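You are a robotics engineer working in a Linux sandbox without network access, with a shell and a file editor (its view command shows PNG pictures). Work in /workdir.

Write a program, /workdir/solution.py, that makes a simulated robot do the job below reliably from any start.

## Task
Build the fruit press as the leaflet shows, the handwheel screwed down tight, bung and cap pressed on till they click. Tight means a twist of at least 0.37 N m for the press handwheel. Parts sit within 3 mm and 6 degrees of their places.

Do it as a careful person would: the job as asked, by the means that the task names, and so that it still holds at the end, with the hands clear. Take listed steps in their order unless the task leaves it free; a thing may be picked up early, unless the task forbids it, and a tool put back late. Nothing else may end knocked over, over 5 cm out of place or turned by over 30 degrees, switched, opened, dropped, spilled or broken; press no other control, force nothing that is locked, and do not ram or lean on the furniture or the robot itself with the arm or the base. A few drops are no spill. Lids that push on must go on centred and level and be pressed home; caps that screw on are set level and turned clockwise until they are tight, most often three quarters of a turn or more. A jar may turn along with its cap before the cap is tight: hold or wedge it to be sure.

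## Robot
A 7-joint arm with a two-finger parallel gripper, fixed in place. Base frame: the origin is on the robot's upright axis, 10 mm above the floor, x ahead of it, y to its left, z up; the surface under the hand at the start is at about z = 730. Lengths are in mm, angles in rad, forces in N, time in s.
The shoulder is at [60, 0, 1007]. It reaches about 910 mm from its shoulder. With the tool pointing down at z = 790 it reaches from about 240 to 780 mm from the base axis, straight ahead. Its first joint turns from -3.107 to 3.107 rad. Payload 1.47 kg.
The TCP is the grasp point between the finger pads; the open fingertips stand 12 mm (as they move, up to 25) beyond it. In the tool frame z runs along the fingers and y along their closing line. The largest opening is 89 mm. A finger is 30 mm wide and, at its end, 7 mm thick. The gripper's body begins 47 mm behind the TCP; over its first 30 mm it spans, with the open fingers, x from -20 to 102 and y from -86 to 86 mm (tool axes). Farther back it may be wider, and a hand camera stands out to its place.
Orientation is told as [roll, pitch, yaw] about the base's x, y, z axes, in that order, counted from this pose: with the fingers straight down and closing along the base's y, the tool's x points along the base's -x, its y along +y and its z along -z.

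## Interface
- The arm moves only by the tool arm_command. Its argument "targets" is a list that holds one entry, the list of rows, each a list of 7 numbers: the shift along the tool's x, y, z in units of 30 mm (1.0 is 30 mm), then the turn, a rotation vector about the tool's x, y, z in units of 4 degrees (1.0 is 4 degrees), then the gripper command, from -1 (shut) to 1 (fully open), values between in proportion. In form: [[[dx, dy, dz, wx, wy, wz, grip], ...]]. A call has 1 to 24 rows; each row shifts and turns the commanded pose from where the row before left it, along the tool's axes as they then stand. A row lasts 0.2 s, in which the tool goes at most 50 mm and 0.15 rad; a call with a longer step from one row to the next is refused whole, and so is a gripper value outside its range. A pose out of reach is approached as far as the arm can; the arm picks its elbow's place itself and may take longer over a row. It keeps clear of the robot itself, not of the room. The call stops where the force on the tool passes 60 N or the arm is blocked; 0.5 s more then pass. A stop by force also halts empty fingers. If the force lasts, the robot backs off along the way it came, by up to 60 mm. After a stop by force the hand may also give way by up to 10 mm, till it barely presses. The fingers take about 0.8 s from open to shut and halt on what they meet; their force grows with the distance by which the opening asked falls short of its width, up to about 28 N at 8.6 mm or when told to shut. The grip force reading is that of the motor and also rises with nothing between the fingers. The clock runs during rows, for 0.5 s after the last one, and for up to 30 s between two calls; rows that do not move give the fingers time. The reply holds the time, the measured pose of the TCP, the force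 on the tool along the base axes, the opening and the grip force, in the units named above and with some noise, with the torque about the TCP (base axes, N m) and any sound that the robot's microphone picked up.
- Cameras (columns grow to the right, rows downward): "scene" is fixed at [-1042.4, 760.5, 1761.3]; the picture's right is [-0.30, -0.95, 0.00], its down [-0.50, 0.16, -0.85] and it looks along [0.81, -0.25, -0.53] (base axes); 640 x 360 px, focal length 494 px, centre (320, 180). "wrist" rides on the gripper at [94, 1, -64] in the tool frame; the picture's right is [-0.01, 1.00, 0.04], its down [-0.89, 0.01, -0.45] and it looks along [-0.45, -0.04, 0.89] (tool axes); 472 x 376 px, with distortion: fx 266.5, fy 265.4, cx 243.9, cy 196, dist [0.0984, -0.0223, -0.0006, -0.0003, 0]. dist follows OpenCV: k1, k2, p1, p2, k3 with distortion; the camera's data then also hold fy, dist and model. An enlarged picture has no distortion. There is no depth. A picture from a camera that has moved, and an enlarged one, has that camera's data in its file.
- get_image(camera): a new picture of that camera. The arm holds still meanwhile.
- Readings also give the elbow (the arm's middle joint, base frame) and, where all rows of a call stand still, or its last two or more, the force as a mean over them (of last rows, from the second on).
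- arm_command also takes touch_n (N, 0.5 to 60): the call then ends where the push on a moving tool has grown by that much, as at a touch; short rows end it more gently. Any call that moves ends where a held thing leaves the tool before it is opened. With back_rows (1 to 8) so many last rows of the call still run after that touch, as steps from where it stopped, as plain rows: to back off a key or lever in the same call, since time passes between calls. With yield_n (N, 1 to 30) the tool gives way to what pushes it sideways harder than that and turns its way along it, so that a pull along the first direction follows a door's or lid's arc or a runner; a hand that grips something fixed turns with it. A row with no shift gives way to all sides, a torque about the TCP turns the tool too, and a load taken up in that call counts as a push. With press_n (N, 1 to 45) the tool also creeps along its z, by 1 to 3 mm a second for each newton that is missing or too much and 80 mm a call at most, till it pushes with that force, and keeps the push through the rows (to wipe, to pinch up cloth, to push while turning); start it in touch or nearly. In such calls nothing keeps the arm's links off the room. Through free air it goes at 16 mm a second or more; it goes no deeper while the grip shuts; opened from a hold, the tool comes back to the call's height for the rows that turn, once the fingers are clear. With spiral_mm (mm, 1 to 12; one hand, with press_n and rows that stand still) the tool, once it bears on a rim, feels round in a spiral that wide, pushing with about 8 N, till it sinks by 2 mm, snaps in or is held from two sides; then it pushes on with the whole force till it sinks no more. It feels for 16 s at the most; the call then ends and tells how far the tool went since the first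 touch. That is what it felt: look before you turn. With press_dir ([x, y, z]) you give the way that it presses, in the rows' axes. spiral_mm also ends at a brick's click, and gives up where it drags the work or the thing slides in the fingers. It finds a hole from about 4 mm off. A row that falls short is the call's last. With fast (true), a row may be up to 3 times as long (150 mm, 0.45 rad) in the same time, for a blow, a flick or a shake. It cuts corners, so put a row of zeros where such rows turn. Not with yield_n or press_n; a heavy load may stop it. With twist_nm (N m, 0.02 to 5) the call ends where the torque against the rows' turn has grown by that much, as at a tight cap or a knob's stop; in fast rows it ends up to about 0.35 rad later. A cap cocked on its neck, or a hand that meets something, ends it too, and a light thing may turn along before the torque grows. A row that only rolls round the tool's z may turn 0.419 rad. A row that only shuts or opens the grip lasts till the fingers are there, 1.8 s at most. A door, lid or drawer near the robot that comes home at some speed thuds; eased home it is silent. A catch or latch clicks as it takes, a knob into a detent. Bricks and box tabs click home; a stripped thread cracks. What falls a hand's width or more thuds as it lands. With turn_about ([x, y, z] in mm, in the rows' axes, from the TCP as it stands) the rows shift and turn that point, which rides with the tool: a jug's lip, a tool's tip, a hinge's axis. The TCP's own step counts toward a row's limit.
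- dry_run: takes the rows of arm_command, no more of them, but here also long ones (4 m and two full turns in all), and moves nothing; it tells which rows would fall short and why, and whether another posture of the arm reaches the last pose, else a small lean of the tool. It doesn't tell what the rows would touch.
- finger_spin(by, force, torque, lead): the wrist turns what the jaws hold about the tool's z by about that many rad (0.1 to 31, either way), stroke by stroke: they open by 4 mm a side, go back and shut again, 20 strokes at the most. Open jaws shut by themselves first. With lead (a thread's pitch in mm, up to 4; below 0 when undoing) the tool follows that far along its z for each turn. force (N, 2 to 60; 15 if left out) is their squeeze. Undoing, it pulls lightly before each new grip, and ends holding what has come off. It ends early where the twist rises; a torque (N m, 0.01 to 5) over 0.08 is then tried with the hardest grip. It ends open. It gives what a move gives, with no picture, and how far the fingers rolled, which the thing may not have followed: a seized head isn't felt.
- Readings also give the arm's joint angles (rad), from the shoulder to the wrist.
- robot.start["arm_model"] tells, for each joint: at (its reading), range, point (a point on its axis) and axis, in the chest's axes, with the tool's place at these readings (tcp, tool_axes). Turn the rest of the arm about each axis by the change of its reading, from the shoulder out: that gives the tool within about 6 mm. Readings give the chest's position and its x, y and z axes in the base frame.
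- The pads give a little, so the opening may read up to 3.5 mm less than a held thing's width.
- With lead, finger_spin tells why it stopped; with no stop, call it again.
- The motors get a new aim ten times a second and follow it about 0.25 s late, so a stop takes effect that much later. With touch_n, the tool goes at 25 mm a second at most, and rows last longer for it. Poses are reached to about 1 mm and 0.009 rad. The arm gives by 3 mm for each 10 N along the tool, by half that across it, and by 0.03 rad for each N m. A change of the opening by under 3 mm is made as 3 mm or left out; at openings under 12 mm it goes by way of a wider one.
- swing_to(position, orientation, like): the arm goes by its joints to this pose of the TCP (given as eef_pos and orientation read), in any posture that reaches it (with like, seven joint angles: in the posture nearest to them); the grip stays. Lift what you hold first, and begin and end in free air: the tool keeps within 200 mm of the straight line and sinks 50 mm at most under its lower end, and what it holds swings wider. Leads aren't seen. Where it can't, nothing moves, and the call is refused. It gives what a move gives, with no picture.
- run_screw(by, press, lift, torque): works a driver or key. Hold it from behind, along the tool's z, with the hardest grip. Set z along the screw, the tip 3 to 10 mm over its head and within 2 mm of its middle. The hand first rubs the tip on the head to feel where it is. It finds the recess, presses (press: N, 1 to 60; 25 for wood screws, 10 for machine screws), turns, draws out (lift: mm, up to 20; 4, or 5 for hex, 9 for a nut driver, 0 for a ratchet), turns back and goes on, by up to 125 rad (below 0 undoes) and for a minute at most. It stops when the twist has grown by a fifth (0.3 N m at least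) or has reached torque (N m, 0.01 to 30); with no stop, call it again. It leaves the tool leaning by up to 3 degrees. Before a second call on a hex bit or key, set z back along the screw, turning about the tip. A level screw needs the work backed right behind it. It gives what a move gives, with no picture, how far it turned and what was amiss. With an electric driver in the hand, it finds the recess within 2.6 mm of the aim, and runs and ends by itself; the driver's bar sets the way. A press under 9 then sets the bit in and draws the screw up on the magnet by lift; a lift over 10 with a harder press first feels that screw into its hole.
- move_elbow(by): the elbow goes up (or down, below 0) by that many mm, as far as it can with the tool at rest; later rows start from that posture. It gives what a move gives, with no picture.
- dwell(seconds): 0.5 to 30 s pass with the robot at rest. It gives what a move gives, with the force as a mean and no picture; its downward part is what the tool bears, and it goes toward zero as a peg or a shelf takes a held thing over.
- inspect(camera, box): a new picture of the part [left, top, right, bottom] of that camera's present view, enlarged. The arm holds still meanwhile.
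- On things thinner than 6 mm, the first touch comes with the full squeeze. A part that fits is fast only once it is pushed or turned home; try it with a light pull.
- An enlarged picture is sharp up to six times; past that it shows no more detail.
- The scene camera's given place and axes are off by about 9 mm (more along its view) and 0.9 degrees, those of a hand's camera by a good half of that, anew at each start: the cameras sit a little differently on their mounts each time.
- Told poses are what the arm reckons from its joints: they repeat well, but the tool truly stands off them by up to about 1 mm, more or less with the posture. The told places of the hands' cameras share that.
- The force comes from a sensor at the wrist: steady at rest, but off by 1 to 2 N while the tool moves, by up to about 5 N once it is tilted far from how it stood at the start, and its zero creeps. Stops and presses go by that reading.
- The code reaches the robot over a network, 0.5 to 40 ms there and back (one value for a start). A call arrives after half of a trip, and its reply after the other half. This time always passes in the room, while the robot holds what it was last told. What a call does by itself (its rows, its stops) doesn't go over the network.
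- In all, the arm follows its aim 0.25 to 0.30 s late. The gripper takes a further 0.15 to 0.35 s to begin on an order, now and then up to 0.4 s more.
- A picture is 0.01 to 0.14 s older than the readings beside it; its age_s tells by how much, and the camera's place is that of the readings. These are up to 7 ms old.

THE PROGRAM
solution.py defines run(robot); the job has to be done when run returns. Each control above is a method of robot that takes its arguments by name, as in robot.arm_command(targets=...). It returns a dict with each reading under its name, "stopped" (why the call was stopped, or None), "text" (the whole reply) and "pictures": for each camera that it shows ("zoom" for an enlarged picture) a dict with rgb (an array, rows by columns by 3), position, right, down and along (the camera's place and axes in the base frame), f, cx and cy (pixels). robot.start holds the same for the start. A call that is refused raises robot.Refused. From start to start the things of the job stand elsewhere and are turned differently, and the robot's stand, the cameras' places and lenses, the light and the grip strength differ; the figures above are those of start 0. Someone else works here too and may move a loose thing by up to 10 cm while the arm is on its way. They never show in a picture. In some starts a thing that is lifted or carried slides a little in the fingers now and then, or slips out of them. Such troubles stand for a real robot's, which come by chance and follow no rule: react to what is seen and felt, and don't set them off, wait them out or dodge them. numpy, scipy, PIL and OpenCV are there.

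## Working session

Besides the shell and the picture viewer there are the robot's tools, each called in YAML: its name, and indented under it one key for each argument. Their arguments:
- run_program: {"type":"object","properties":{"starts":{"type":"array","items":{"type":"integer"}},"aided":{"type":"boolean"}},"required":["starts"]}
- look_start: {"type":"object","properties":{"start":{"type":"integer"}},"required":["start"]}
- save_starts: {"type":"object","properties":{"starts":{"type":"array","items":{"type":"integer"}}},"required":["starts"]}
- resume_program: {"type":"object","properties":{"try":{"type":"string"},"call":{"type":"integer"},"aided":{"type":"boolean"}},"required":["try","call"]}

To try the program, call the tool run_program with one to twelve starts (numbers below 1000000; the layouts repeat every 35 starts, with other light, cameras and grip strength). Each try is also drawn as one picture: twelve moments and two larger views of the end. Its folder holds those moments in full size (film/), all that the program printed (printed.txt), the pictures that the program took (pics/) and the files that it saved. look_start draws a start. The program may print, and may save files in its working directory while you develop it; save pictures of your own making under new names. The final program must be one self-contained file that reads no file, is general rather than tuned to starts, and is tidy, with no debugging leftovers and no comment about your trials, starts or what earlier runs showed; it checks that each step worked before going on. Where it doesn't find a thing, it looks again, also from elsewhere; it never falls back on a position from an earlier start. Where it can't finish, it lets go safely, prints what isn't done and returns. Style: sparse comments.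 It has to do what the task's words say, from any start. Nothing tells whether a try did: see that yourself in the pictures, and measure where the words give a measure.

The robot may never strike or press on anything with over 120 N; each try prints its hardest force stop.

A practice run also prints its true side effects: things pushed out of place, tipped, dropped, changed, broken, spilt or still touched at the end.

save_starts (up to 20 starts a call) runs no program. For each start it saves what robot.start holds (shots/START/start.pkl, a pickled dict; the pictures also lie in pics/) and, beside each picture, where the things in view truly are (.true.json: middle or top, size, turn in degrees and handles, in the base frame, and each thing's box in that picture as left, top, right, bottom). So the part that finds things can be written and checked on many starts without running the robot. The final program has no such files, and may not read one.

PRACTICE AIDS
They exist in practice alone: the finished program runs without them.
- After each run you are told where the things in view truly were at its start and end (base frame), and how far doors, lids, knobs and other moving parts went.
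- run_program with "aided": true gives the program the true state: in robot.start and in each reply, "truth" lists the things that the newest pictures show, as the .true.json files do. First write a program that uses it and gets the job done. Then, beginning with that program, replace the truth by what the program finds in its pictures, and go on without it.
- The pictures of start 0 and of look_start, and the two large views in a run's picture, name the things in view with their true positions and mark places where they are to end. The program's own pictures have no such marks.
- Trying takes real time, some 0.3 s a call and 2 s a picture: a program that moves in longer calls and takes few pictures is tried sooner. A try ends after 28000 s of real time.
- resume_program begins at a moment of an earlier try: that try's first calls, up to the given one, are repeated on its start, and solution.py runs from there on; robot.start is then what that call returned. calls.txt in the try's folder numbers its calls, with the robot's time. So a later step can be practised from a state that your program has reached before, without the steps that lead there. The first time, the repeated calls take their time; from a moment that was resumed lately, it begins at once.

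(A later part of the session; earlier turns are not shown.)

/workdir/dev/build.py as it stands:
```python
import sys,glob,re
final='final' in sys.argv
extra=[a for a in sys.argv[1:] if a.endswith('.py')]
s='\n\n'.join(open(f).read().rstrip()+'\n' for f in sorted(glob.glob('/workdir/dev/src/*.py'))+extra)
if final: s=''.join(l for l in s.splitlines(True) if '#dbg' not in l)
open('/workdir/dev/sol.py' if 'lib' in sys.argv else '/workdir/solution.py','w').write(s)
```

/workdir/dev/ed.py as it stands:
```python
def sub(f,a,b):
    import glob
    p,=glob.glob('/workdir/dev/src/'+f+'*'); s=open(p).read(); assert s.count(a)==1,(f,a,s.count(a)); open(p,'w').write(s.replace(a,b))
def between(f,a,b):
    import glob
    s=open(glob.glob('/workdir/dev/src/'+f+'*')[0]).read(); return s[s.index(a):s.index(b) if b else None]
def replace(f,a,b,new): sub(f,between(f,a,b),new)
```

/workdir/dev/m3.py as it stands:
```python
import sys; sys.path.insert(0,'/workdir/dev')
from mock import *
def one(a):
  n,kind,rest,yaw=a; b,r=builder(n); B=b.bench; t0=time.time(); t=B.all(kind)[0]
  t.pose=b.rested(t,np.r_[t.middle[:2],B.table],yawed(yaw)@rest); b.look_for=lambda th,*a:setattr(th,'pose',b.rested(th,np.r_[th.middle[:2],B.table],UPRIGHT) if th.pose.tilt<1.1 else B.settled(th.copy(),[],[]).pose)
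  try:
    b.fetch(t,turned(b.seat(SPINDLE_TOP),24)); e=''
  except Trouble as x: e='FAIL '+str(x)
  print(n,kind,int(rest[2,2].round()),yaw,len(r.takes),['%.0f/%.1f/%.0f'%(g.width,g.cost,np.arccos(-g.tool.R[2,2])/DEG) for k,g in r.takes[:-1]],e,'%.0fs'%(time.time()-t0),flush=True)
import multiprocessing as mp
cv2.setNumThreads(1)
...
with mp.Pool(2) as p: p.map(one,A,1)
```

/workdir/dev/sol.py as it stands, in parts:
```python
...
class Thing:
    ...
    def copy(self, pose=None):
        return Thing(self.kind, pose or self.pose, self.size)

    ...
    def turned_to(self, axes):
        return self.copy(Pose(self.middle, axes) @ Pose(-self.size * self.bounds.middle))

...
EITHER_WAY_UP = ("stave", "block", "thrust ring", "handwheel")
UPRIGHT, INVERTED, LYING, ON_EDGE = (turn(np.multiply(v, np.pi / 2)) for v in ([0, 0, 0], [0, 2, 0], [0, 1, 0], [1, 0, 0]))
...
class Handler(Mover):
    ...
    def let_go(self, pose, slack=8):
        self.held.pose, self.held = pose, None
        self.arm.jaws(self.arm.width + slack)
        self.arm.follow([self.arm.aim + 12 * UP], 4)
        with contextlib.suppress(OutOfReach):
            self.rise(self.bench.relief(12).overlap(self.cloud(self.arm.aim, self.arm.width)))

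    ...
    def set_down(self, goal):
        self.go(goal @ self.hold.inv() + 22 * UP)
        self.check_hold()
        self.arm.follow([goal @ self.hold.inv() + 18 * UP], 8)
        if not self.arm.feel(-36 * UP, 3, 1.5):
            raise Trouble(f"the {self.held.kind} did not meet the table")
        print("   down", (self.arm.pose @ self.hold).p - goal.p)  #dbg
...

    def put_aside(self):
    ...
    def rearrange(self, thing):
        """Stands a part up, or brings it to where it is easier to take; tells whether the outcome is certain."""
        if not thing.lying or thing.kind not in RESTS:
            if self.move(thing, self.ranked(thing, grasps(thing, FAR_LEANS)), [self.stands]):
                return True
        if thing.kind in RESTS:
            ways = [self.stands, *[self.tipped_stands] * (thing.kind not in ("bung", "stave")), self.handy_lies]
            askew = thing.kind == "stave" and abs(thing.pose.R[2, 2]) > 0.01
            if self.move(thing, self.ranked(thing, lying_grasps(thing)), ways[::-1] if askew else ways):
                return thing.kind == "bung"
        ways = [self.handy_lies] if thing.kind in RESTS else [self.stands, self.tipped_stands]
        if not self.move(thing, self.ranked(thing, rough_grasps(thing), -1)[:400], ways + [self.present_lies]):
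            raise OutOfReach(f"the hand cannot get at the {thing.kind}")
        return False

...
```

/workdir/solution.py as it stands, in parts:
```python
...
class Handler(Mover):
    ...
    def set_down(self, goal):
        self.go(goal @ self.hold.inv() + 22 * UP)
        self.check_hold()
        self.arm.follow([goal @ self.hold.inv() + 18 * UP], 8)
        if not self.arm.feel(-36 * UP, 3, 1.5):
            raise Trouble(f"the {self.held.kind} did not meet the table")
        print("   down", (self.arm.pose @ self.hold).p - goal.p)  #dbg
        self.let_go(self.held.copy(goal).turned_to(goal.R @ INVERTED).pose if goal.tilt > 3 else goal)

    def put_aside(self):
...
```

```bash
cd /workdir/dev; python3 - <<'EOF'
from ed import *
sub('h_','''*[self.tipped_stands] * (thing.kind == "cap"),''','''*[self.tipped_stands] * (thing.kind not in ("bung", "stave")),''')
sub('h_','''        self.let_go(self.held.copy(goal).turned_to(goal.R @ INVERTED).pose if goal.tilt > 3 else goal)
''','''        inverted = goal.tilt > 3 and self.held.kind in EITHER_WAY_UP
        self.let_go(self.held.copy(goal).turned_to(goal.R @ INVERTED).pose if inverted else goal)
''')
EOF
python3 build.py lib; sed -i "s/^A=.*/A=[(21,'block',LYING,1),(21,'thrust ring',LYING,1),(21,'drain grid',turn([0,2.75,0]),1),(22,'drain grid',turn([0,2.75,0]),2)]/" m3.py; timeout 500 python3 m3.py; python3 build.py
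```

```text
21 block 0 1 2 ['48/2.2/90']  6s
21 drain grid -1 1 0 [] FAIL the hand cannot get at the drain grid 2s
22 drain grid -1 2 0 [] FAIL the hand cannot get at the drain grid 2s
21 thrust ring 0 1 2 ['32/4.0/90']  10s
```

run_program:
  starts: [35,36,37,39,40,41,42,43,44,45]

```text
start 35: the program ran to its end; ended at 7388 s after 4387 calls; force stops 0; side effects: none; picture: runs/054_start35/film.png
truly, at the start (base frame, mm): oak stave middle [-2.0, 480.0, 782.0], turned -103.0 degrees; oak stave middle [40.0, 470.0, 782.0], turned -103.0 degrees; oak stave middle [82.0, 461.0, 782.0], turned -103.0 degrees; oak stave middle [123.0, 451.0, 782.0], turned -103.0 degrees; oak stave middle [165.0, 442.0, 782.0], turned -103.0 degrees; oak stave middle [13.0, 543.0, 782.0], turned -103.0 degrees; oak stave middle [54.0, 534.0, 782.0], turned -103.0 degrees; oak stave middle [96.0, 524.0, 782.0], turned -103.0 degrees; oak stave middle [138.0, 515.0, 782.0], turned -103.0 degrees; oak stave middle [179.0, 505.0, 782.0], turned -103.0 degrees; basket hoop middle [464.0, 130.0, 741.0], turned -166.0 degrees; drain grid middle [600.0, -76.0, 739.0], turned -120.0 degrees; pressing plate middle [797.0, 195.0, 761.0], turned -133.0 degrees; pressing block middle [705.0, -110.0, 741.0], turned -142.0 degrees; pressing block middle [644.0, 24.0, 741.0], turned 125.0 degrees; thrust ring middle [267.0, 198.0, 734.0], turned -125.0 degrees
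truly, at the end (base frame, mm): oak stave middle [362.0, 349.0, 811.0], turned -101.0 degrees; oak stave middle [411.0, 397.0, 811.0], turned -172.0 degrees; oak stave middle [471.0, 365.0, 811.0], turned -64.0 degrees; oak stave middle [461.0, 297.0, 811.0], turned -136.0 degrees; oak stave middle [392.0, 287.0, 811.0], turned 152.0 degrees; oak stave middle [367.0, 313.0, 811.0], turned -64.0 degrees; oak stave middle [379.0, 381.0, 811.0], turned -136.0 degrees; oak stave middle [447.0, 391.0, 811.0], turned 152.0 degrees; oak stave middle [477.0, 330.0, 811.0], turned -100.0 degrees; oak stave middle [429.0, 281.0, 811.0], turned -172.0 degrees; basket hoop middle [419.0, 339.0, 849.0], turned -135.0 degrees; drain grid middle [420.0, 338.0, 773.0], turned -79.0 degrees; pressing plate middle [797.0, 195.0, 761.0], turned -133.0 degrees; pressing block middle [705.0, -110.0, 741.0], turned -142.0 degrees; pressing block middle [644.0, 24.0, 741.0], turned 125.0 degrees; thrust ring middle [267.0, 198.0, 734.0], turned -125.0 degrees

start 36: the program ran to its end; ended at 1154 s after 802 calls; force stops 0; side effects: none; picture: runs/054_start36/film.png
truly, at the start (base frame, mm): oak stave middle [492.0, 366.0, 800.0], turned 160.0 degrees; oak stave middle [478.0, 326.0, 800.0], turned 160.0 degrees; oak stave middle [463.0, 285.0, 800.0], turned 160.0 degrees; oak stave middle [449.0, 245.0, 800.0], turned 160.0 degrees; oak stave middle [434.0, 205.0, 800.0], turned 160.0 degrees; oak stave middle [554.0, 344.0, 800.0], turned 160.0 degrees; oak stave middle [539.0, 304.0, 800.0], turned 160.0 degrees; oak stave middle [525.0, 263.0, 800.0], turned 160.0 degrees; oak stave middle [510.0, 223.0, 800.0], turned 160.0 degrees; oak stave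 middle [495.0, 182.0, 800.0], turned 160.0 degrees; basket hoop middle [458.0, -304.0, 758.0], turned 29.0 degrees; drain grid middle [462.0, -535.0, 756.0], turned -179.0 degrees; pressing plate middle [647.0, -251.0, 779.0], turned -10.0 degrees; pressing block middle [614.0, -372.0, 758.0], turned 0.0 degrees; pressing block middle [653.0, -510.0, 758.0], turned -29.0 degrees; thrust ring middle [420.0, 112.0, 752.0], turned -149.0 degrees
truly, at the end (base frame, mm): oak stave middle [568.0, 7.0, 829.0], turned -135.0 degrees; oak stave middle [600.0, 24.0, 829.0], turned -172.0 degrees; oak stave middle [661.0, -8.0, 829.0], turned 117.0 degrees; oak stave middle [650.0, -76.0, 829.0], turned -135.0 degrees; oak stave middle [583.0, -86.0, 829.0], turned 153.0 degrees; oak stave middle [636.0, 18.0, 829.0], turned 153.0 degrees; oak stave middle [667.0, -44.0, 829.0], turned -99.0 degrees; oak stave middle [618.0, -92.0, 829.0], turned -172.0 degrees; oak stave middle [557.0, -61.0, 829.0], turned 116.0 degrees; oak stave middle [552.0, -24.0, 829.0], turned -100.0 degrees; basket hoop middle [609.0, -35.0, 867.0], turned 55.0 degrees; pressing plate middle [609.0, -34.0, 830.0], turned 10.0 degrees; pressing block middle [609.0, -35.0, 871.0], turned -100.0 degrees; pressing block middle [610.0, -34.0, 891.0], turned -99.0 degrees; thrust ring middle [609.0, -34.0, 905.0], turned -170.0 degrees; press handwheel middle [609.0, -34.0, 919.0], turned -180.0 degrees

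start 37: the program ran to its end; ended at 1428 s after 977 calls; force stops 0; side effects: none; picture: runs/054_start37/film.png
truly, at the start (base frame, mm): oak stave middle [120.0, 502.0, 797.0], turned -137.0 degrees; oak stave middle [147.0, 473.0, 797.0], turned -137.0 degrees; oak stave middle [174.0, 444.0, 797.0], turned -137.0 degrees; oak stave middle [200.0, 416.0, 797.0], turned -137.0 degrees; oak stave middle [227.0, 387.0, 797.0], turned -137.0 degrees; oak stave middle [164.0, 543.0, 797.0], turned -137.0 degrees; oak stave middle [191.0, 514.0, 797.0], turned -137.0 degrees; oak stave middle [218.0, 485.0, 797.0], turned -137.0 degrees; oak stave middle [244.0, 456.0, 797.0], turned -137.0 degrees; oak stave middle [271.0, 428.0, 797.0], turned -137.0 degrees; basket hoop middle [476.0, 131.0, 759.0], turned -76.0 degrees; drain grid middle [606.0, -65.0, 757.0], turned -175.0 degrees; pressing plate middle [696.0, 172.0, 777.0], turned 165.0 degrees; pressing block middle [139.0, 669.0, 759.0], turned 37.0 degrees; pressing block middle [716.0, 39.0, 759.0], turned -109.0 degrees; thrust ring middle [376.0, 171.0, 753.0], turned -171.0 degrees
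truly, at the end (base frame, mm): oak stave middle [439.0, 344.0, 823.0], turned 137.0 degrees; oak stave middle [427.0, 406.0, 823.0], turned -115.0 degrees; oak stave middle [481.0, 436.0, 823.0], turned 173.0 degrees; oak stave middle [527.0, 393.0, 823.0], turned -78.0 degrees; oak stave middle [523.0, 360.0, 823.0], turned -117.0 degrees; oak stave middle [423.0, 373.0, 823.0], turned -79.0 degrees; oak stave middle [449.0, 430.0, 823.0], turned -150.0 degrees; oak stave middle [511.0, 422.0, 823.0], turned 137.0 degrees; oak stave middle [500.0, 336.0, 823.0], turned -152.0 degrees; oak stave middle [468.0, 330.0, 823.0], turned 174.0 degrees; basket hoop middle [474.0, 383.0, 858.0], turned -48.0 degrees; pressing plate middle [475.0, 383.0, 824.0], turned -180.0 degrees; pressing block middle [474.0, 383.0, 861.0], turned -135.0 degrees; pressing block middle [474.0, 384.0, 880.0], turned 154.0 degrees; thrust ring middle [475.0, 384.0, 893.0], turned -166.0 degrees; press handwheel middle [475.0, 383.0, 905.0], turned 29.0 degrees

start 39: the program ran to its end; ended at 1066 s after 749 calls; force stops 0; side effects: none; picture: runs/054_start39/film.png
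truly, at the start (base frame, mm): oak stave middle [306.0, 597.0, 784.0], turned -159.0 degrees; oak stave middle [319.0, 560.0, 784.0], turned -159.0 degrees; oak stave middle [333.0, 523.0, 784.0], turned -159.0 degrees; oak stave middle [347.0, 487.0, 784.0], turned -159.0 degrees; oak stave middle [361.0, 450.0, 784.0], turned -159.0 degrees; oak stave middle [361.0, 618.0, 784.0], turned -159.0 degrees; oak stave middle [375.0, 581.0, 784.0], turned -159.0 degrees; oak stave middle [389.0, 544.0, 784.0], turned -159.0 degrees; oak stave middle [403.0, 508.0, 784.0], turned -159.0 degrees; oak stave middle [416.0, 471.0, 784.0], turned -159.0 degrees; basket hoop middle [377.0, 22.0, 746.0], turned 167.0 degrees; drain grid middle [490.0, -214.0, 744.0], turned 94.0 degrees; pressing plate middle [538.0, 57.0, 764.0], turned -126.0 degrees; pressing block middle [346.0, 368.0, 746.0], turned 79.0 degrees; pressing block middle [658.0, -124.0, 746.0], turned 174.0 degrees; thrust ring middle [310.0, 231.0, 740.0], turned 151.0 degrees
truly, at the end (base frame, mm): oak stave middle [474.0, 223.0, 810.0], turned -67.0 degrees; oak stave middle [489.0, 283.0, 810.0], turned -139.0 degrees; oak stave middle [551.0, 288.0, 810.0], turned 148.0 degrees; oak stave middle [575.0, 230.0, 810.0], turned -104.0 degrees; oak stave middle [527.0, 190.0, 810.0], turned -176.0 degrees; oak stave middle [471.0, 256.0, 810.0], turned -104.0 degrees; oak stave middle [518.0, 296.0, 810.0], turned -175.0 degrees; oak stave middle [572.0, 263.0, 810.0], turned -68.0 degrees; oak stave middle [558.0, 202.0, 810.0], turned -139.0 degrees; oak stave middle [495.0, 198.0, 810.0], turned 148.0 degrees; basket hoop middle [523.0, 243.0, 845.0], turned -154.0 degrees; pressing plate middle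 [522.0, 243.0, 811.0], turned 97.0 degrees; pressing block middle [523.0, 244.0, 867.0], turned 76.0 degrees; pressing block middle [523.0, 244.0, 848.0], turned -144.0 degrees; thrust ring middle [523.0, 243.0, 880.0], turned 135.0 degrees; press handwheel middle [523.0, 243.0, 892.0], turned -71.0 degrees

start 40: the program ran to its end; ended at 1065 s after 734 calls; force stops 0; side effects: none; picture: runs/054_start40/film.png
truly, at the start (base frame, mm): oak stave middle [279.0, 557.0, 794.0], turned -170.0 degrees; oak stave middle [286.0, 516.0, 794.0], turned -171.0 degrees; oak stave middle [293.0, 475.0, 794.0], turned -172.0 degrees; oak stave middle [300.0, 434.0, 794.0], turned -170.0 degrees; oak stave middle [307.0, 393.0, 794.0], turned -170.0 degrees; oak stave middle [342.0, 568.0, 794.0], turned -170.0 degrees; oak stave middle [349.0, 526.0, 794.0], turned -170.0 degrees; oak stave middle [356.0, 485.0, 794.0], turned 9.0 degrees; oak stave middle [363.0, 444.0, 794.0], turned -170.0 degrees; oak stave middle [370.0, 403.0, 794.0], turned -170.0 degrees; basket hoop middle [344.0, -68.0, 753.0], turned -1.0 degrees; drain grid middle [391.0, -255.0, 751.0], turned 84.0 degrees; pressing plate middle [510.0, 2.0, 773.0], turned 151.0 degrees; pressing block middle [659.0, -11.0, 753.0], turned -136.0 degrees; pressing block middle [461.0, 347.0, 753.0], turned -118.0 degrees; thrust ring middle [298.0, 105.0, 747.0], turned 167.0 degrees
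truly, at the end (base frame, mm): oak stave middle [439.0, 185.0, 821.0], turned -92.0 degrees; oak stave middle [480.0, 237.0, 821.0], turned -163.0 degrees; oak stave middle [542.0, 213.0, 821.0], turned 124.0 degrees; oak stave middle [539.0, 147.0, 821.0], turned -129.0 degrees; oak stave middle [475.0, 129.0, 821.0], turned 159.0 degrees; oak stave middle [450.0, 217.0, 821.0], turned -128.0 degrees; oak stave middle [515.0, 236.0, 821.0], turned 160.0 degrees; oak stave middle [551.0, 180.0, 821.0], turned 87.0 degrees; oak stave middle [510.0, 128.0, 821.0], turned -165.0 degrees; oak stave middle [448.0, 151.0, 821.0], turned 122.0 degrees; basket hoop middle [495.0, 182.0, 858.0], turned -3.0 degrees; pressing plate middle [496.0, 183.0, 822.0], turned 157.0 degrees; pressing block middle [496.0, 181.0, 882.0], turned 31.0 degrees; pressing block middle [495.0, 181.0, 862.0], turned 21.0 degrees; thrust ring middle [496.0, 182.0, 896.0], turned 109.0 degrees; press handwheel middle [495.0, 182.0, 908.0], turned -46.0 degrees

start 41: the program ran to its end; ended at 1183 s after 818 calls; force stops 0; side effects: none; picture: runs/054_start41/film.png
truly, at the start (base frame, mm): oak stave middle [619.0, 132.0, 790.0], turned 127.0 degrees; oak stave middle [586.0, 108.0, 790.0], turned 127.0 degrees; oak stave middle [554.0, 83.0, 790.0], turned 127.0 degrees; oak stave middle [521.0, 59.0, 790.0], turned 127.0 degrees; oak stave middle [489.0, 34.0, 790.0], turned 127.0 degrees; oak stave middle [656.0, 83.0, 790.0], turned 127.0 degrees; oak stave middle [624.0, 58.0, 790.0], turned 127.0 degrees; oak stave middle [591.0, 34.0, 790.0], turned 127.0 degrees; oak stave middle [559.0, 9.0, 790.0], turned 127.0 degrees; oak stave middle [526.0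, -15.0, 790.0], turned 127.0 degrees; basket hoop middle [232.0, -377.0, 751.0], turned -92.0 degrees; drain grid middle [103.0, -586.0, 749.0], turned 162.0 degrees; pressing block middle [703.0, -83.0, 751.0], turned 97.0 degrees; thrust ring middle [369.0, -122.0, 745.0], turned -143.0 degrees; press handwheel middle [741.0, 110.0, 750.0], turned 105.0 degrees; fruit press pan middle [518.0, -219.0, 832.0], turned -173.0 degrees
truly, at the end (base frame, mm): oak stave middle [546.0, -180.0, 818.0], turned 150.0 degrees; oak stave middle [570.0, -205.0, 818.0], turned 115.0 degrees; oak stave middle [557.0, -269.0, 818.0], turned -137.0 degrees; oak stave middle [492.0, -276.0, 818.0], turned 149.0 degrees; oak stave middle [465.0, -217.0, 818.0], turned 79.0 degrees; oak stave middle [573.0, -239.0, 818.0], turned 78.0 degrees; oak stave middle [525.0, -283.0, 818.0], turned -173.0 degrees; oak stave middle [469.0, -251.0, 818.0], turned 114.0 degrees; oak stave middle [481.0, -188.0, 818.0], turned -139.0 degrees; oak stave middle [513.0, -173.0, 818.0], turned -174.0 degrees; basket hoop middle [519.0, -229.0, 854.0], turned -53.0 degrees; pressing plate middle [519.0, -228.0, 818.0], turned 165.0 degrees; pressing block middle [519.0, -228.0, 876.0], turned -155.0 degrees; pressing block middle [520.0, -227.0, 857.0], turned 73.0 degrees; thrust ring middle [520.0, -228.0, 890.0], turned -167.0 degrees; press handwheel middle [519.0, -228.0, 902.0], turned 45.0 degrees

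start 42: the program ran to its end; ended at 1367 s after 929 calls; force stops 1, the hardest at 60 N; side effects: none; picture: runs/054_start42/film.png
truly, at the start (base frame, mm): oak stave middle [227.0, 697.0, 792.0], turned -171.0 degrees; oak stave middle [233.0, 658.0, 792.0], turned -171.0 degrees; oak stave middle [239.0, 618.0, 792.0], turned -171.0 degrees; oak stave middle [246.0, 578.0, 792.0], turned -171.0 degrees; oak stave middle [252.0, 538.0, 792.0], turned -171.0 degrees; oak stave middle [287.0, 707.0, 792.0], turned -171.0 degrees; oak stave middle [294.0, 667.0, 792.0], turned -171.0 degrees; oak stave middle [300.0, 627.0, 792.0], turned -171.0 degrees; oak stave middle [306.0, 588.0, 792.0], turned -171.0 degrees; oak stave middle [312.0, 548.0, 792.0], turned -171.0 degrees; basket hoop middle [510.0, 123.0, 753.0], turned -83.0 degrees; drain grid middle [578.0, -45.0, 751.0], turned 53.0 degrees; pressing plate middle [626.0, 184.0, 772.0], turned 12.0 degrees; pressing block middle [670.0, -55.0, 753.0], turned -131.0 degrees; pressing block middle [340.0, 467.0, 753.0], turned -154.0 degrees; thrust ring middle [402.0, 466.0, 747.0], turned -31.0 degrees
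truly, at the end (base frame, mm): oak stave middle [461.0, 368.0, 819.0], turned -124.0 degrees; oak stave middle [522.0, 388.0, 819.0], turned -19.0 degrees; oak stave middle [560.0, 335.0, 819.0], turned -91.0 degrees; oak stave middle [522.0, 283.0, 819.0], turned -164.0 degrees; oak stave middle [488.0, 283.0, 819.0], turned 163.0 degrees; oak stave middle [488.0, 388.0, 819.0], turned -162.0 degrees; oak stave middle [549.0, 367.0, 819.0], turned -54.0 degrees; oak stave middle [549.0, 303.0, 819.0], turned -126.0 degrees; oak stave middle [461.0, 304.0, 819.0], turned -55.0 degrees; oak stave middle [451.0, 335.0, 819.0], turned -90.0 degrees; basket hoop middle [505.0, 335.0, 855.0], turned -63.0 degrees; pressing plate middle [506.0, 335.0, 820.0], turned -107.0 degrees; pressing block middle [504.0, 335.0, 877.0], turned 123.0 degrees; pressing block middle [505.0, 336.0, 858.0], turned -147.0 degrees; thrust ring middle [506.0, 335.0, 891.0], turned -62.0 degrees; press handwheel middle [505.0, 335.0, 903.0], turned 37.0 degrees

start 43: the program ran to its end; ended at 1323 s after 880 calls; force stops 0; side effects: none; picture: runs/054_start43/film.png
truly, at the start (base frame, mm): oak stave middle [101.0, 639.0, 791.0], turned -142.0 degrees; oak stave middle [125.0, 607.0, 791.0], turned -142.0 degrees; oak stave middle [149.0, 576.0, 791.0], turned 40.0 degrees; oak stave middle [173.0, 544.0, 791.0], turned -142.0 degrees; oak stave middle [198.0, 512.0, 791.0], turned -142.0 degrees; oak stave middle [149.0, 676.0, 791.0], turned -142.0 degrees; oak stave middle [173.0, 644.0, 791.0], turned -142.0 degrees; oak stave middle [197.0, 613.0, 791.0], turned -142.0 degrees; oak stave middle [222.0, 581.0, 791.0], turned -142.0 degrees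; oak stave middle [246.0, 549.0, 791.0], turned -142.0 degrees; basket hoop middle [446.0, 212.0, 753.0], turned -66.0 degrees; drain grid middle [502.0, 79.0, 751.0], turned -107.0 degrees; pressing plate middle [700.0, 252.0, 772.0], turned -137.0 degrees; pressing block middle [311.0, 641.0, 753.0], turned 48.0 degrees; pressing block middle [642.0, 109.0, 753.0], turned -48.0 degrees; thrust ring middle [321.0, 225.0, 747.0], turned 59.0 degrees
truly, at the end (base frame, mm): oak stave middle [320.0, 385.0, 818.0], turned -69.0 degrees; oak stave middle [338.0, 446.0, 818.0], turned -143.0 degrees; oak stave middle [401.0, 447.0, 818.0], turned -35.0 degrees; oak stave middle [422.0, 387.0, 818.0], turned -106.0 degrees; oak stave middle [372.0, 349.0, 818.0], turned -177.0 degrees; oak stave middle [319.0, 418.0, 818.0], turned -106.0 degrees; oak stave middle [369.0, 457.0, 818.0], turned -179.0 degrees; oak stave middle [422.0, 421.0, 818.0], turned -70.0 degrees; oak stave middle [403.0, 360.0, 818.0], turned -141.0 degrees; oak stave middle [340.0, 359.0, 818.0], turned 146.0 degrees; basket hoop middle [370.0, 403.0, 853.0], turned -28.0 degrees; pressing plate middle [371.0, 403.0, 819.0], turned -112.0 degrees; pressing block middle [370.0, 404.0, 857.0], turned 31.0 degrees; pressing block middle [370.0, 403.0, 876.0], turned -159.0 degrees; thrust ring middle [371.0, 403.0, 889.0], turned 76.0 degrees; press handwheel middle [371.0, 403.0, 901.0], turned 42.0 degrees

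start 44: the program ran to its end; ended at 1664 s after 1170 calls; force stops 0; side effects: none; picture: runs/054_start44/film.png
truly, at the start (base frame, mm): oak stave middle [472.0, 423.0, 796.0], turned 166.0 degrees; oak stave middle [462.0, 383.0, 796.0], turned 166.0 degrees; oak stave middle [452.0, 343.0, 796.0], turned 166.0 degrees; oak stave middle [442.0, 302.0, 796.0], turned 166.0 degrees; oak stave middle [433.0, 262.0, 796.0], turned 166.0 degrees; oak stave middle [533.0, 409.0, 796.0], turned 166.0 degrees; oak stave middle [523.0, 368.0, 796.0], turned 168.0 degrees; oak stave middle [514.0, 328.0, 796.0], turned 166.0 degrees; oak stave middle [504.0, 287.0, 796.0], turned 166.0 degrees; oak stave middle [494.0, 247.0, 796.0], turned 166.0 degrees; basket hoop middle [485.0, -270.0, 755.0], turned -82.0 degrees; drain grid middle [424.0, -466.0, 753.0], turned 151.0 degrees; pressing plate middle [692.0, -169.0, 775.0], turned -141.0 degrees; pressing block middle [761.0, -332.0, 755.0], turned -87.0 degrees; pressing block middle [631.0, -511.0, 755.0], turned 160.0 degrees; thrust ring middle [410.0, 76.0, 749.0], turned 66.0 degrees
truly, at the end (base frame, mm): oak stave middle [511.0, 72.0, 823.0], turned -114.0 degrees; oak stave middle [567.0, 108.0, 823.0], turned 176.0 degrees; oak stave middle [618.0, 66.0, 823.0], turned 104.0 degrees; oak stave middle [593.0, 4.0, 823.0], turned -149.0 degrees; oak stave middle [559.0, -5.0, 823.0], turned 177.0 degrees; oak stave middle [534.0, 100.0, 823.0], turned -148.0 degrees; oak stave middle [600.0, 95.0, 823.0], turned 140.0 degrees; oak stave middle [616.0, 30.0, 823.0], turned -112.0 degrees; oak stave middle [527.0, 8.0, 823.0], turned 142.0 degrees; oak stave middle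 [509.0, 38.0, 823.0], turned 105.0 degrees; basket hoop middle [563.0, 52.0, 860.0], turned -33.0 degrees; pressing plate middle [563.0, 51.0, 824.0], turned -129.0 degrees; pressing block middle [564.0, 51.0, 864.0], turned -31.0 degrees; pressing block middle [563.0, 53.0, 883.0], turned -171.0 degrees; thrust ring middle [563.0, 52.0, 897.0], turned -71.0 degrees; press handwheel middle [564.0, 52.0, 910.0], turned -37.0 degrees

start 45: the program ran to its end; ended at 1653 s after 1167 calls; force stops 0; side effects: none; picture: runs/054_start45/film.png
truly, at the start (base frame, mm): oak stave middle [510.0, 448.0, 796.0], turned -178.0 degrees; oak stave middle [511.0, 408.0, 796.0], turned 3.0 degrees; oak stave middle [513.0, 368.0, 796.0], turned -178.0 degrees; oak stave middle [515.0, 328.0, 796.0], turned -178.0 degrees; oak stave middle [516.0, 289.0, 796.0], turned -178.0 degrees; oak stave middle [571.0, 451.0, 796.0], turned -178.0 degrees; oak stave middle [572.0, 411.0, 796.0], turned -178.0 degrees; oak stave middle [574.0, 371.0, 796.0], turned -178.0 degrees; oak stave middle [576.0, 331.0, 796.0], turned 5.0 degrees; oak stave middle [577.0, 291.0, 796.0], turned -178.0 degrees; basket hoop middle [554.0, -42.0, 757.0], turned 175.0 degrees; drain grid middle [555.0, -220.0, 755.0], turned -89.0 degrees; pressing plate middle [764.0, -83.0, 776.0], turned -108.0 degrees; pressing block middle [716.0, -253.0, 757.0], turned 179.0 degrees; pressing block middle [742.0, -341.0, 757.0], turned -128.0 degrees; thrust ring middle [443.0, 100.0, 751.0], turned -105.0 degrees
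truly, at the end (base frame, mm): oak stave middle [605.0, 142.0, 822.0], turned -90.0 degrees; oak stave middle [643.0, 194.0, 822.0], turned 18.0 degrees; oak stave middle [704.0, 174.0, 822.0], turned 125.0 degrees; oak stave middle [703.0, 113.0, 823.0], turned -125.0 degrees; oak stave middle [642.0, 91.0, 822.0], turned 162.0 degrees; oak stave middle [616.0, 175.0, 822.0], turned -124.0 degrees; oak stave middle [676.0, 194.0, 822.0], turned 162.0 degrees; oak stave middle [714.0, 142.0, 822.0], turned -91.0 degrees; oak stave middle [676.0, 91.0, 822.0], turned 17.0 degrees; oak stave middle [616.0, 110.0, 822.0], turned 126.0 degrees; basket hoop middle [659.0, 144.0, 859.0], turned -169.0 degrees; pressing plate middle [659.0, 142.0, 823.0], turned 32.0 degrees; pressing block middle [659.0, 141.0, 861.0], turned -143.0 degrees; pressing block middle [659.0, 141.0, 880.0], turned 32.0 degrees; thrust ring middle [659.0, 143.0, 894.0], turned -100.0 degrees; press handwheel middle [659.0, 142.0, 906.0], turned -174.0 degrees
```

```bash
cd /workdir; cat dev/lg.py; for r in runs/054_start*; do echo "== $r"; grep -h "^[a-z ]*: \|Stopped\|STOPPED\|heard\|unwind\|refused\|tight" $r/printed.txt | grep -v "^eef_pos\|^orientation\|^ft_force\|^moment\|^width\|^grasp_force\|^elbow\|^joint" | cut -c1-200 | head -22; done
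```

```text
import sys,re,numpy as np
r=sys.argv[1].split('/')[-1]; L=[re.sub(' +',' ',l).strip() for l in open(f'/workdir/runs/{r}/printed.txt') if l.strip()]
out=[]; step=''; low={}; miss=0; sh=0
def flush():
    global miss
    if miss: out.append(f'{step}:{miss}probes'); miss=0
for l in L:
    w=l.split()
    if re.fullmatch(r'\w+ \d+\.\d',l): flush(); step=f'{w[0]}@{float(w[1]):.0f}'; continue
    if w[0] in('check','hold','base') and not l.startswith('base:'):
        s=float(re.search(r'\d\.\d\d',l)[0]); low[w[0]]=min(low.get(w[0],(9,'')),(s,step))
        if w[0]=='hold':
            v=[float(x) for x in re.findall(r'-?\d+\.\d*',l)]
            if np.abs(v[1:4]).max()>3.5 or np.abs(v[4:7]).max()>4: out.append(f'{step} {l[:60]}')
    elif w[0]=='lower' and abs(float(w[1]))>2.4: out.append(f'{step}:low{w[1]}')
    elif w[0]=='probe': miss+='True' in l
    elif w[0] in('plan','grip','down','lower','spread','nudge','turn','regrip','untwist','cal','find_base','felt','started','dry') or re.search(r'^[a-z ]+ 0\.\d\d \[',l) and not step: pass
    elif re.match(r'hoop 0\.',l): v=[float(x) for x in re.findall(r'-?\d+\.\d*',l)]; out.append('o%.1f'%np.hypot(*v[1:3]))
    elif w[0]=='touch': out.append(l[l.find('pressed')+8:] if 'pressed' in l else l)
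    elif l.startswith('hoop released'): out.append('rel'+w[3])
    elif 'torque grew' in l or re.match(r'(eef_pos|orientation|ft_force|moment|width|grasp_force|joint|elbow|chest)',l): pass
    elif 'heard snap' in l: out.append('snap')
    elif re.search(r'top \d+\.\d$',l): out.append('top'+w[-1])
    elif ' tight ' in l: out.append('T'+','.join(x.split('/')[0] for x in w[:-2]))
    elif l[0]=='[': pass
    else: flush(); out.append(f'\n  {step} {l[:130]}\n ' if w[0]!='END' else 'END '+l[4:l.find(']')+1])
flush(); print('==',r,' '.join(f'{k}{s:.2f}({t})' for k,(s,t) in low.items() if s<.4),' '.join(out).replace('\n  \n','\n'))
== runs/054_start35
   top 78.1 15 [-0.7  0.2  1. ]    heard snap 220.7
hoop: the hoop does not sit level and centred
hoop: the hoop does not sit level and centred
hoop: the hoop does not sit level and centred
hoop: the hoop does not sit level and centred
hoop: the hoop does not sit level and centred
hoop: the hoop does not sit level and centred
hoop: the hoop does not sit level and centred
hoop: the hoop does not sit level and centred
hoop: the hoop does not sit level and centred
Stopped: the hoop does not sit level and centred. Not fitted: hoop, pressing plate, block, block, thrust ring, handwheel, cap.
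== runs/054_start36
bung: the bung does not show where it was
   top 77.2 15 [-0.4 -0.1 -0.5] 20 [-0.5  0.1 -1.3] 25 [-1.1 -0.3 -1.9]    heard snap 256.2
   swing refused it found no way there; nothing moved
   unwind [ 0. -0.  0.  0. -0.  0.  0.]
   STOPPED 1095.9 stopped in row 9: the torque grew by the amount asked; the commanded pose is now the measu [609.1 -34.1 934.2] ['fit_part', 'screw_wheel', 'screw_down', 'turn_wheel', 'send']
0.21/0.0/8N/-0.1 0.78/0.0/9N/-0.3 0.84/0.0/9N/-0.2 tight 1099.5
   heard snap 1126.0
== runs/054_start37
   top 76.6 15 [-0.6  0.4 -2.6] 20 [-0.9  0.1 -3.3]    heard snap 167.9
   STOPPED 1041.6 stopped in row 5: the held thing left the tool; the commanded pose is now the measured one [693.2 226.  792.3] ['move', 'set_down', 'go', 'follow', 'send']
handwheel: it slipped out of the fingers
   STOPPED 1308.7 stopped in row 3: the torque grew by the amount asked; the commanded pose is now the measu [474.5 383.4 923.3] ['fit_part', 'screw_wheel', 'screw_down', 'turn_wheel', 'send']
0.61/0.0/7N/-0.1 0.44/0.0/9N/-0.2 0.71/0.3/10N/-0.3 tight 1312.3
cap: the cap does not show where it was
   heard snap 1397.1
== runs/054_start39
   top 73.8    heard snap 139.9
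   STOPPED 1007.5 stopped in row 5: the torque grew by the amount asked; the commanded pose is now the measu [523.2 242.9 910.7] ['fit_part', 'screw_wheel', 'screw_down', 'turn_wheel', 'send']
0.29/0.0/11N/0.0 0.61/0.0/9N/0.0 0.78/0.0/11N/0.0 tight 1011.4
   heard snap 1035.6
== runs/054_start40
   heard snap 126.6
   STOPPED 1000.2 stopped in row 24: the torque grew by the amount asked; the commanded pose is now the meas [495.7 182.2 924.7] ['fit_part', 'screw_wheel', 'screw_down', 'turn_wheel', 'send']
0.25/0.0/9N/-0.1 0.74/0.0/13N/-0.2 0.76/0.0/12N/-0.2 tight 1003.7
   top 197.6 15 [ 0.3  0.2 -2.9] 20 [ 0.3  0.4 -3. ] 25 [ 0.4  0.4 -3.1] 30 [ 0.3  0.3 -3.2] 35 [-0.3 -0.2 -3.5]    heard snap 1047.2
== runs/054_start41
   heard snap 211.7
   STOPPED 766.7 stopped in row 4: the held thing left the tool; the commanded pose is now the measured one [ 439.2 -408.4  870. ] ['engage', 'line_up', 'go', 'follow', 'send']
pressing plate: it slipped out of the fingers
   STOPPED 1120.1 stopped in row 24: the torque grew by the amount asked; the commanded pose is now the meas [ 518.5 -228.1  918.6] ['fit_part', 'screw_wheel', 'screw_down', 'turn_wheel', 'send']
0.36/0.0/8N/-0.1 0.22/0.0/10N/-0.2 0.77/0.0/9N/-0.3 0.64/0.0/10N/-0.4 tight 1124.4
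   top 198.4 15 [-0.3 -0.4 -2.7]    heard snap 1165.7
== runs/054_start42
   top 80.4 15 [-0.2 -0.6 -2.4] 20 [-0.6 -1.2 -4.1] 25 [-0.5 -1.2 -4.5] 30 [-1.1 -1.6 -5.2]    STOPPED 176.2 stopped in row 5: the force on the tool passed its limit at 60 N (the readings are from af 
   heard snap 176.2
   STOPPED 437.5 stopped in row 13: the held thing left the tool; the commanded pose is now the measured on [471.2 451.9 957.3] ['engage', 'line_up', 'go', 'follow', 'send']
   heard thud 437.5
stave: it slipped out of the fingers
   STOPPED 1282.7 stopped in row 13: the torque grew by the amount asked; the commanded pose is now the meas [505.8 335.3 919.7] ['fit_part', 'screw_wheel', 'screw_down', 'turn_wheel', 'send']
0.38/0.0/10N/0.0 0.51/0.0/8N/-0.1 0.56/0.0/9N/-0.1 tight 1286.5
   top 197.6 15 [ 0.1  0.1 -3.1] 20 [ 0.3 -0.1 -3.3]    heard snap 1349.0
== runs/054_start43
   top 80.1 15 [-0.7 -0.2 -3. ] 20 [-0.3 -0.8 -4. ] 25 [-0.3 -0.5 -4.9]    heard snap 150.0
   STOPPED 940.0 stopped in row 5: the held thing left the tool; the commanded pose is now the measured one [330.9 592.9 819.6] ['engage', 'line_up', 'go', 'follow', 'send']
block: it slipped out of the fingers
   STOPPED 1256.5 stopped in row 5: the torque grew by the amount asked; the commanded pose is now the measu [370.7 402.6 919.3] ['fit_part', 'screw_wheel', 'screw_down', 'turn_wheel', 'send']
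0.52/0.0/9N/-0.1 0.62/0.0/10N/-0.1 tight 1259.5
   top 197.2 15 [-0.1  0.5 -2.8] 20 [-0.   0.5 -2.9] 25 [-0.1  0.3 -3. ] 30 [-0.4  0.2 -3.1] 35 [-0.3  0.1 -3.2]    heard snap 1304.5
== runs/054_start44
   swing refused it found no way there; nothing moved
   unwind [ 0. -0.  0.  0. -0.  0.  0.]
   top 80.0 15 [-1.1  0.3 -2.6] 20 [-1.5  0.4 -3.9] 25 [-1.8  0.2 -4.6] 30 [-1.9  0.5 -5. ]    heard snap 214.6
   STOPPED 288.7 stopped in row 13: the held thing left the tool; the commanded pose is now the measured on [ 521.2   29.6 1014.4] ['engage', 'line_up', 'go', 'follow', 'send']
   heard thud 288.7
stave: it slipped out of the fingers
   STOPPED 573.2 stopped in row 16: the held thing left the tool; the commanded pose is now the measured on [ 580.6   25.8 1038.4] ['engage', 'line_up', 'go', 'follow', 'send']
   heard thud 573.2
stave: it slipped out of the fingers
   STOPPED 650.2 stopped in row 9: the held thing left the tool; the commanded pose is now the measured one [ 437.4 -461.5  779.9] ['rearrange', 'move', 'set_down', 'feel', 'send']
stave: it slipped out of the fingers
   STOPPED 1607.3 stopped in row 24: the torque grew by the amount asked; the commanded pose is now the meas [563.4  50.9 925.9] ['fit_part', 'screw_wheel', 'screw_down', 'turn_wheel', 'send']
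0.33/0.0/8N/-0.2 0.70/0.0/11N/-0.1 0.61/0.3/10N/-0.2 tight 1611.2
   heard snap 1636.8
== runs/054_start45
   top 80.6 15 [-0.5  0.3 -3.2] 20 [-1.  -0.1 -4.1] 25 [-1.4  0.3 -4.8] 30 [-1.8  0.2 -5.3]    heard snap 168.2
   STOPPED 291.0 stopped in row 15: the held thing left the tool; the commanded pose is now the measured on [693.8 107.6 985.9] ['engage', 'line_up', 'go', 'follow', 'send']
   heard thud 291.0
stave: it slipped out of the fingers
stave: the hand cannot get at the stave
pressing plate: the pressing plate does not show where it was
   STOPPED 1585.3 stopped in row 16: the torque grew by the amount asked; the commanded pose is now the meas [659.  142.3 923.4] ['fit_part', 'screw_wheel', 'screw_down', 'turn_wheel', 'send']
0.30/0.0/10N/-0.1 0.53/0.0/9N/-0.2 0.59/0.0/8N/-0.2 tight 1588.8
   heard snap 1623.5
```

```bash
cd /workdir; head -14 runs/054_start35/printed.txt | cut -c1-120 | head -3; awk '/^hoop [0-9]+\.[0-9]$/{f=1} f' runs/054_start35/printed.txt | head -62 | cut -c1-150; grep pressed runs/054_start35/printed.txt | cut -c1-120 | head -8
```

```text
   untwist [0.017, -0.394, 1.227, 2.082, -0.3, 1.208, 1.674]
cal 5387 [ -5.2   2.7   6.9  -6.9   3.6   8.  728.6] 0.49
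   find_base 0.57
hoop 530.6
   plan 0.5 [  0.2 425.8 768.9   0.1   0.    0. ] [  0.6 496.  876.    0.1   0.    0. ]
   check hoop 0.42 [0.4 0.8 0. ] yaw 0.0 tilt 0.0 s 1.001 
   grip w 15.5 of 15.5 [ 0.2 -0.  -0.4] [-0.5 -0.2  0.3]
   hold 0.46 foot [-0.1  0.1  0.3] turn [ 0.5 -0.1 -0. ] s 1.003
   base 0.42 [0.2 0.6 0.1] -0.02
   hoop released at 4.2 [-0.5 -2.3  4.3]
   touch 13.9   touch 5.5   touch 6.0   touch 4.5   pressed [4.7 4.7 5.4 4.5]
   base 0.42 [0.6 0.7 0.2] -0.00
   hoop 0.39 [-0.2 -0.7  0.2]
   pinch 0.0 [ 0.2 -0.6 -0.1]
   pinch 0.0 [-0.2 -0.3  0.1]
   pinch 0.0 [-0.2 -0.1  0.2]
   untwist [1.939, -0.133, -1.255, 2.621, 0.436, -0.105, -0.583]
   pinch 0.0 [-0.4  0.2 -0.2]
   pinch 0.0 [-0.   0.1  0.2]
   pinch 0.0 [-0.2  0.8  0.1]
   pinch 0.0 [ 0.4  0.2 -0.1]
   pinch 0.7 [-0.1  0.   0.2]
   untwist [-0.368, -0.113, 1.398, 2.62, 0.609, -0.122, -0.337]
   pinch -0.3 [ 0.5 -0.1  0.3]
   pinch 0.0 [-0.2 -0.2  0.2]
   untwist [2.023, -0.337, -1.468, 2.412, 0.489, 0.757, -1.836]
   touch 4.6   touch 4.6   touch 5.4   touch 4.3   pressed [4.6 4.6 5.4 4.3]
   base 0.48 [-0.1  0.3  0.2] -0.01
   hoop 0.37 [-0.2  0.1  0.2]
   pinch 0.0 [-0.1 -0.9  0.3]
   pinch 0.0 [-0.4 -0.5  0.4]
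   pinch 0.0 [-0.7 -0.4  0.5]
   untwist [1.92, -0.14, -1.286, 2.641, 0.185, -0.117, -0.375]
   pinch 0.0 [-0.9  0.4  0. ]
   pinch 0.4 [-0.5  0.2  0.2]
   pinch 0.4 [-0.1  0.8 -0.1]
   pinch 0.4 [ 0.1  0.4 -0. ]
   pinch 0.7 [0.1 0.3 0.5]
   untwist [-0.349, -0.11, 1.377, 2.616, 0.613, -0.113, -0.344]
   pinch 0.0 [0.1 0.1 0.2]
   pinch 0.0 [ 0.1 -0.2 -0. ]
   untwist [2.026, -0.339, -1.47, 2.409, 0.48, 0.759, -1.829]
   touch 4.4   touch 4.8   touch 5.1   touch 4.5   pressed [4.4 4.8 4.5 4.5]
   base 0.46 [1.2 0.3 0.2] -0.01
   hoop 0.36 [-0.4  0.4  0.2]
   pinch -0.3 [-0.3 -0.7  0. ]
   pinch 0.0 [-0.4 -0.5  0.1]
   pinch 0.0 [-0.4 -0.2  0.1]
   untwist [1.918, -0.136, -1.286, 2.639, 0.173, -0.113, -0.361]
   pinch 0.0 [-0.5  0.2 -0.3]
   pinch 0.0 [ 0.   0.1 -0.1]
   pinch 0.0 [-0.2  0.8 -0.3]
   pinch 0.0 [ 0.4  0.1 -0.3]
   pinch 0.0 [0.3 0.  0.2]
   untwist [-0.367, -0.113, 1.398, 2.618, 0.621, -0.117, -0.346]
   pinch 0.0 [-0.2 -0.   0.2]
   pinch 0.0 [-0.2 -0.  -0.1]
   untwist [2.032, -0.344, -1.475, 2.409, 0.475, 0.757, -1.829]
   touch 4.3   touch 4.5   touch 4.8   touch 4.3   pressed [4.3 4.6 4.4 4.4]
   base 0.49 [0.1 1.  0.2] -0.01
   hoop 0.36 [1.6 0.9 0.2]
   nudge False [ 0.8  0.9 -0.2]
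   base 0.47 [-0.5  0.1  0.2] -0.01
   hoop 0.35 [0.8 0.7 0.2]
   pinch 0.4 [-0.5 -0.5 -0.1]
   touch 13.9   touch 5.5   touch 6.0   touch 4.5   pressed [4.7 4.7 5.4 4.5]
   touch 4.6   touch 4.6   touch 5.4   touch 4.3   pressed [4.6 4.6 5.4 4.3]
   touch 4.4   touch 4.8   touch 5.1   touch 4.5   pressed [4.4 4.8 4.5 4.5]
   touch 4.3   touch 4.5   touch 4.8   touch 4.3   pressed [4.3 4.6 4.4 4.4]
   touch 4.1   touch 4.6   touch 4.5   touch 4.2   pressed [4.1 4.6 4.5 4.2]
   touch 4.4   touch 4.4   touch 4.3   touch 4.3   pressed [4.4 4.4 4.3 4.3]
   touch 4.1   touch 4.7   touch 4.4   touch 4.5   pressed [4.2 4.7 4.4 5.1]
   touch 4.7   touch 4.6   touch 4.9   touch 5.1   pressed [4.3 4.5 4.9 4.4]
```

```bash
cd /workdir; awk '/^hoop [0-9]+\.[0-9]$/{f=1} /^block [0-9]+\.[0-9]$/{f=0} f' runs/054_start45/printed.txt | grep -v "base 0\|identify" | cut -c1-130; grep -h END runs/054_start*/printed.txt; grep -h pressed runs/054_start{36,37,39,40,41,42,43,44}/printed.txt
```

```text
hoop 742.1
   plan 0.5 [  0.  493.3 786.6  -0.    0.    0. ] [  0.3 613.8 887.1  -0.    0.    0. ]
   check hoop 0.54 [ 0.6 -0.1  0. ] yaw 0.0 tilt 0.0 s 1.001 
   grip w 14.8 of 14.6 [ 0.2 -0.1  0.3] [ 0.2 -0.9  0.3]
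   hold 0.56 foot [-0.3  0.2 -0.6] turn [-0.3 -0.2  0. ] s 1.011
   hoop released at 6.7 [-2.4 -2.5  7.5]
   touch 10.8   touch 1.8   touch 2.3   touch 3.8   pressed [3.9 1.8 2.4 3. ]
   hoop 0.44 [-1.9  1.1  0.2]
   nudge False [-2.4  1.7  1.5]
   hoop 0.45 [-1.2  1.1  0.2]
   nudge False [-2.   1.9  1.3]
   hoop 0.45 [-1.2  1.   0.2]
   nudge False [-2.6  3.   1.9]
   hoop 0.44 [-1.1  1.1  0.2]
   nudge False [-2.6  2.6  1.9]
   hoop 0.44 [-1.   0.9  0.2]
   nudge False [-2.2  2.7  1.7]
   hoop 0.43 [-0.9  1.6  0.2]
   pinch 0.3 [-0.4  0.4  0.3]
   pinch 0.3 [-0.1  0.6  0.5]
   pinch 0.3 [0.  0.3 0.4]
   pinch 1.1 [-0.4  0.1  0.5]
   pinch -0.2 [0.1 0.2 0.2]
   pinch -0.2 [ 0.4 -0.5  0.3]
   pinch -0.2 [ 0.2 -0.3  0.2]
   pinch 0.3 [ 0.1 -0.2  0.3]
   pinch 0.3 [-0.3 -0.4  0.3]
   untwist [-1.063, 0.719, 1.309, 2.197, -0.602, 0.307, -0.396]
   pinch 0.3 [-0.5 -0.2  0.1]
   touch 3.2   touch 1.9   touch 1.9   touch 3.0   pressed [3.3 1.9 2.7 2.8]
   hoop 0.44 [-0.1  1.9  0.2]
   nudge False [0.3 1.6 0.5]
   hoop 0.44 [-0.6  1.2  0.2]
   nudge False [-0.6  1.4  0.7]
   hoop 0.44 [-0.5  1.5  0.2]
   nudge False [-0.6  1.7  1.2]
   hoop 0.44 [-0.4  1.4  0.2]
   nudge False [0.  2.7 1.5]
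   hoop 0.40 [-0.4  1.1  0.2]
   pinch 0.3 [-0.5  0.5  0. ]
   pinch 0.3 [-0.2  0.6  0.2]
   pinch 0.3 [-0.1  0.5  0. ]
   pinch 1.5 [-0.5  0.3  0.3]
   pinch 0.3 [0.3 0.2 0.1]
   pinch 0.3 [ 0.5 -0.2  0.1]
   pinch 0.3 [ 0.1 -0.4  0.3]
   pinch 0.3 [-0.2 -0.5  0.2]
   pinch 0.8 [-0.4 -0.4  0.3]
   untwist [-1.052, 0.686, 1.297, 2.201, -0.503, 0.297, -0.471]
   pinch -0.5 [-0.7 -0.2  0.3]
   hoop 0.43 [0.2 1.7 0.2]
   hoop 0.42 [-0.   1.6  0.2]
   nudge False [0.2 1.6 0.7]
   hoop 0.43 [0.  1.5 0.2]
   nudge False [-0.1  1.5  1.2]
   hoop 0.43 [-0.   1.2  0.2]
plate 1250.0
   plan 2.0 [ -0.1 705.  815.4  -0.9  -0.5  -0.4] [  0.2 613.7 868.1   1.2   0.6  -0.2]
   check pressing plate 0.21 [ 6.3  0.  -0.3] yaw 0.0 tilt 0.0 s 0.993 
pressing plate: the pressing plate does not show where it was
   look_for pressing plate 0.58 [ 783.7 -162.6  774.7] [ 21.  -79.7   7.4] tilt 0 low -1.3
   plan 1.9 [ -0.2 738.6 815.4  -0.8  -0.5  -0.4] [  0.2 613.7 868.1   1.2   0.6  -0.2]
   check pressing plate 0.69 [ 0.  -0.4 -0.1] yaw 0.0 tilt 0.0 s 0.997 
   grip w 34.0 of 33.1 [0.2 0.7 0. ] [0.5 0.  0.5]
   hold 0.69 foot [ 0.7  0.4 -0.5] turn [0.  0.1 0. ] s 0.997
   probe [0. 0. 0.] False [ 0.3 -0.3 -6.6] [ 0.5  0.  -0.2]
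   lower 0.4 [ 0.5  0.  -0.6]
   hoop 0.42 [-0.3  1.3  0.2]
END [420.4 338.1 728.6] 1.0156868853293364 -117.66193623159602
END [609.3 -34.5 748.1] 1.0207735169287897 170.81421400064795
END [474.7 383.4 750.3] 0.9330814592760445 -96.80391119481314
END [523.4 243.  736.3] 0.9318808135711871 -121.75851992576159
END [495.3 181.9 743.1] 0.9915432095741001 -146.46869483242398
END [ 518.5 -227.8  741. ] 0.9631299560182045 97.50899074015304
END [505.2 335.1 743.3] 0.9569437823624181 179.93802434017093
END [370.4 403.  743.5] 0.9479678526886937 -124.55851188493074
END [563.2  51.5 745.4] 0.9832323758379503 -165.96649241648706
END [658.6 143.  747.3] 0.9521971526558987 -144.27976500514384
   touch 2.7   touch 2.6   touch 2.8   touch 2.7   pressed [2.7 2.5 2.8 2.7]
   touch 4.1   touch 8.6   touch 1.4   touch 1.8   pressed [3.7 1.5 1.2 1.5]
   touch 1.6   touch 1.6   touch 1.5   touch 1.9   pressed [1.6 1.5 1.5 1.7]
   touch 2.6   touch 2.5   touch 2.5   touch 2.5   pressed [2.6 2.4 2.4 2.5]
   touch 2.4   touch 2.5   touch 2.6   touch 2.4   pressed [2.4 2.5 2.3 2.4]
   touch 2.5   touch 2.7   touch 2.7   touch 2.5   pressed [2.5 2.7 2.6 2.4]
   touch 12.9   touch 1.9   touch 2.3   touch 2.4   pressed [2.1 2.1 2.2 2.4]
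   touch 12.1   touch 4.2   touch 1.7   touch 2.7   pressed [4.7 2.  1.7 2.1]
   touch 2.0   touch 1.7   touch 1.8   touch 1.8   pressed [2.  1.8 1.8 1.8]
   touch 1.9   touch 6.8   touch 2.0   touch 2.1   pressed [2.1 2.5 2.3 2.1]
```

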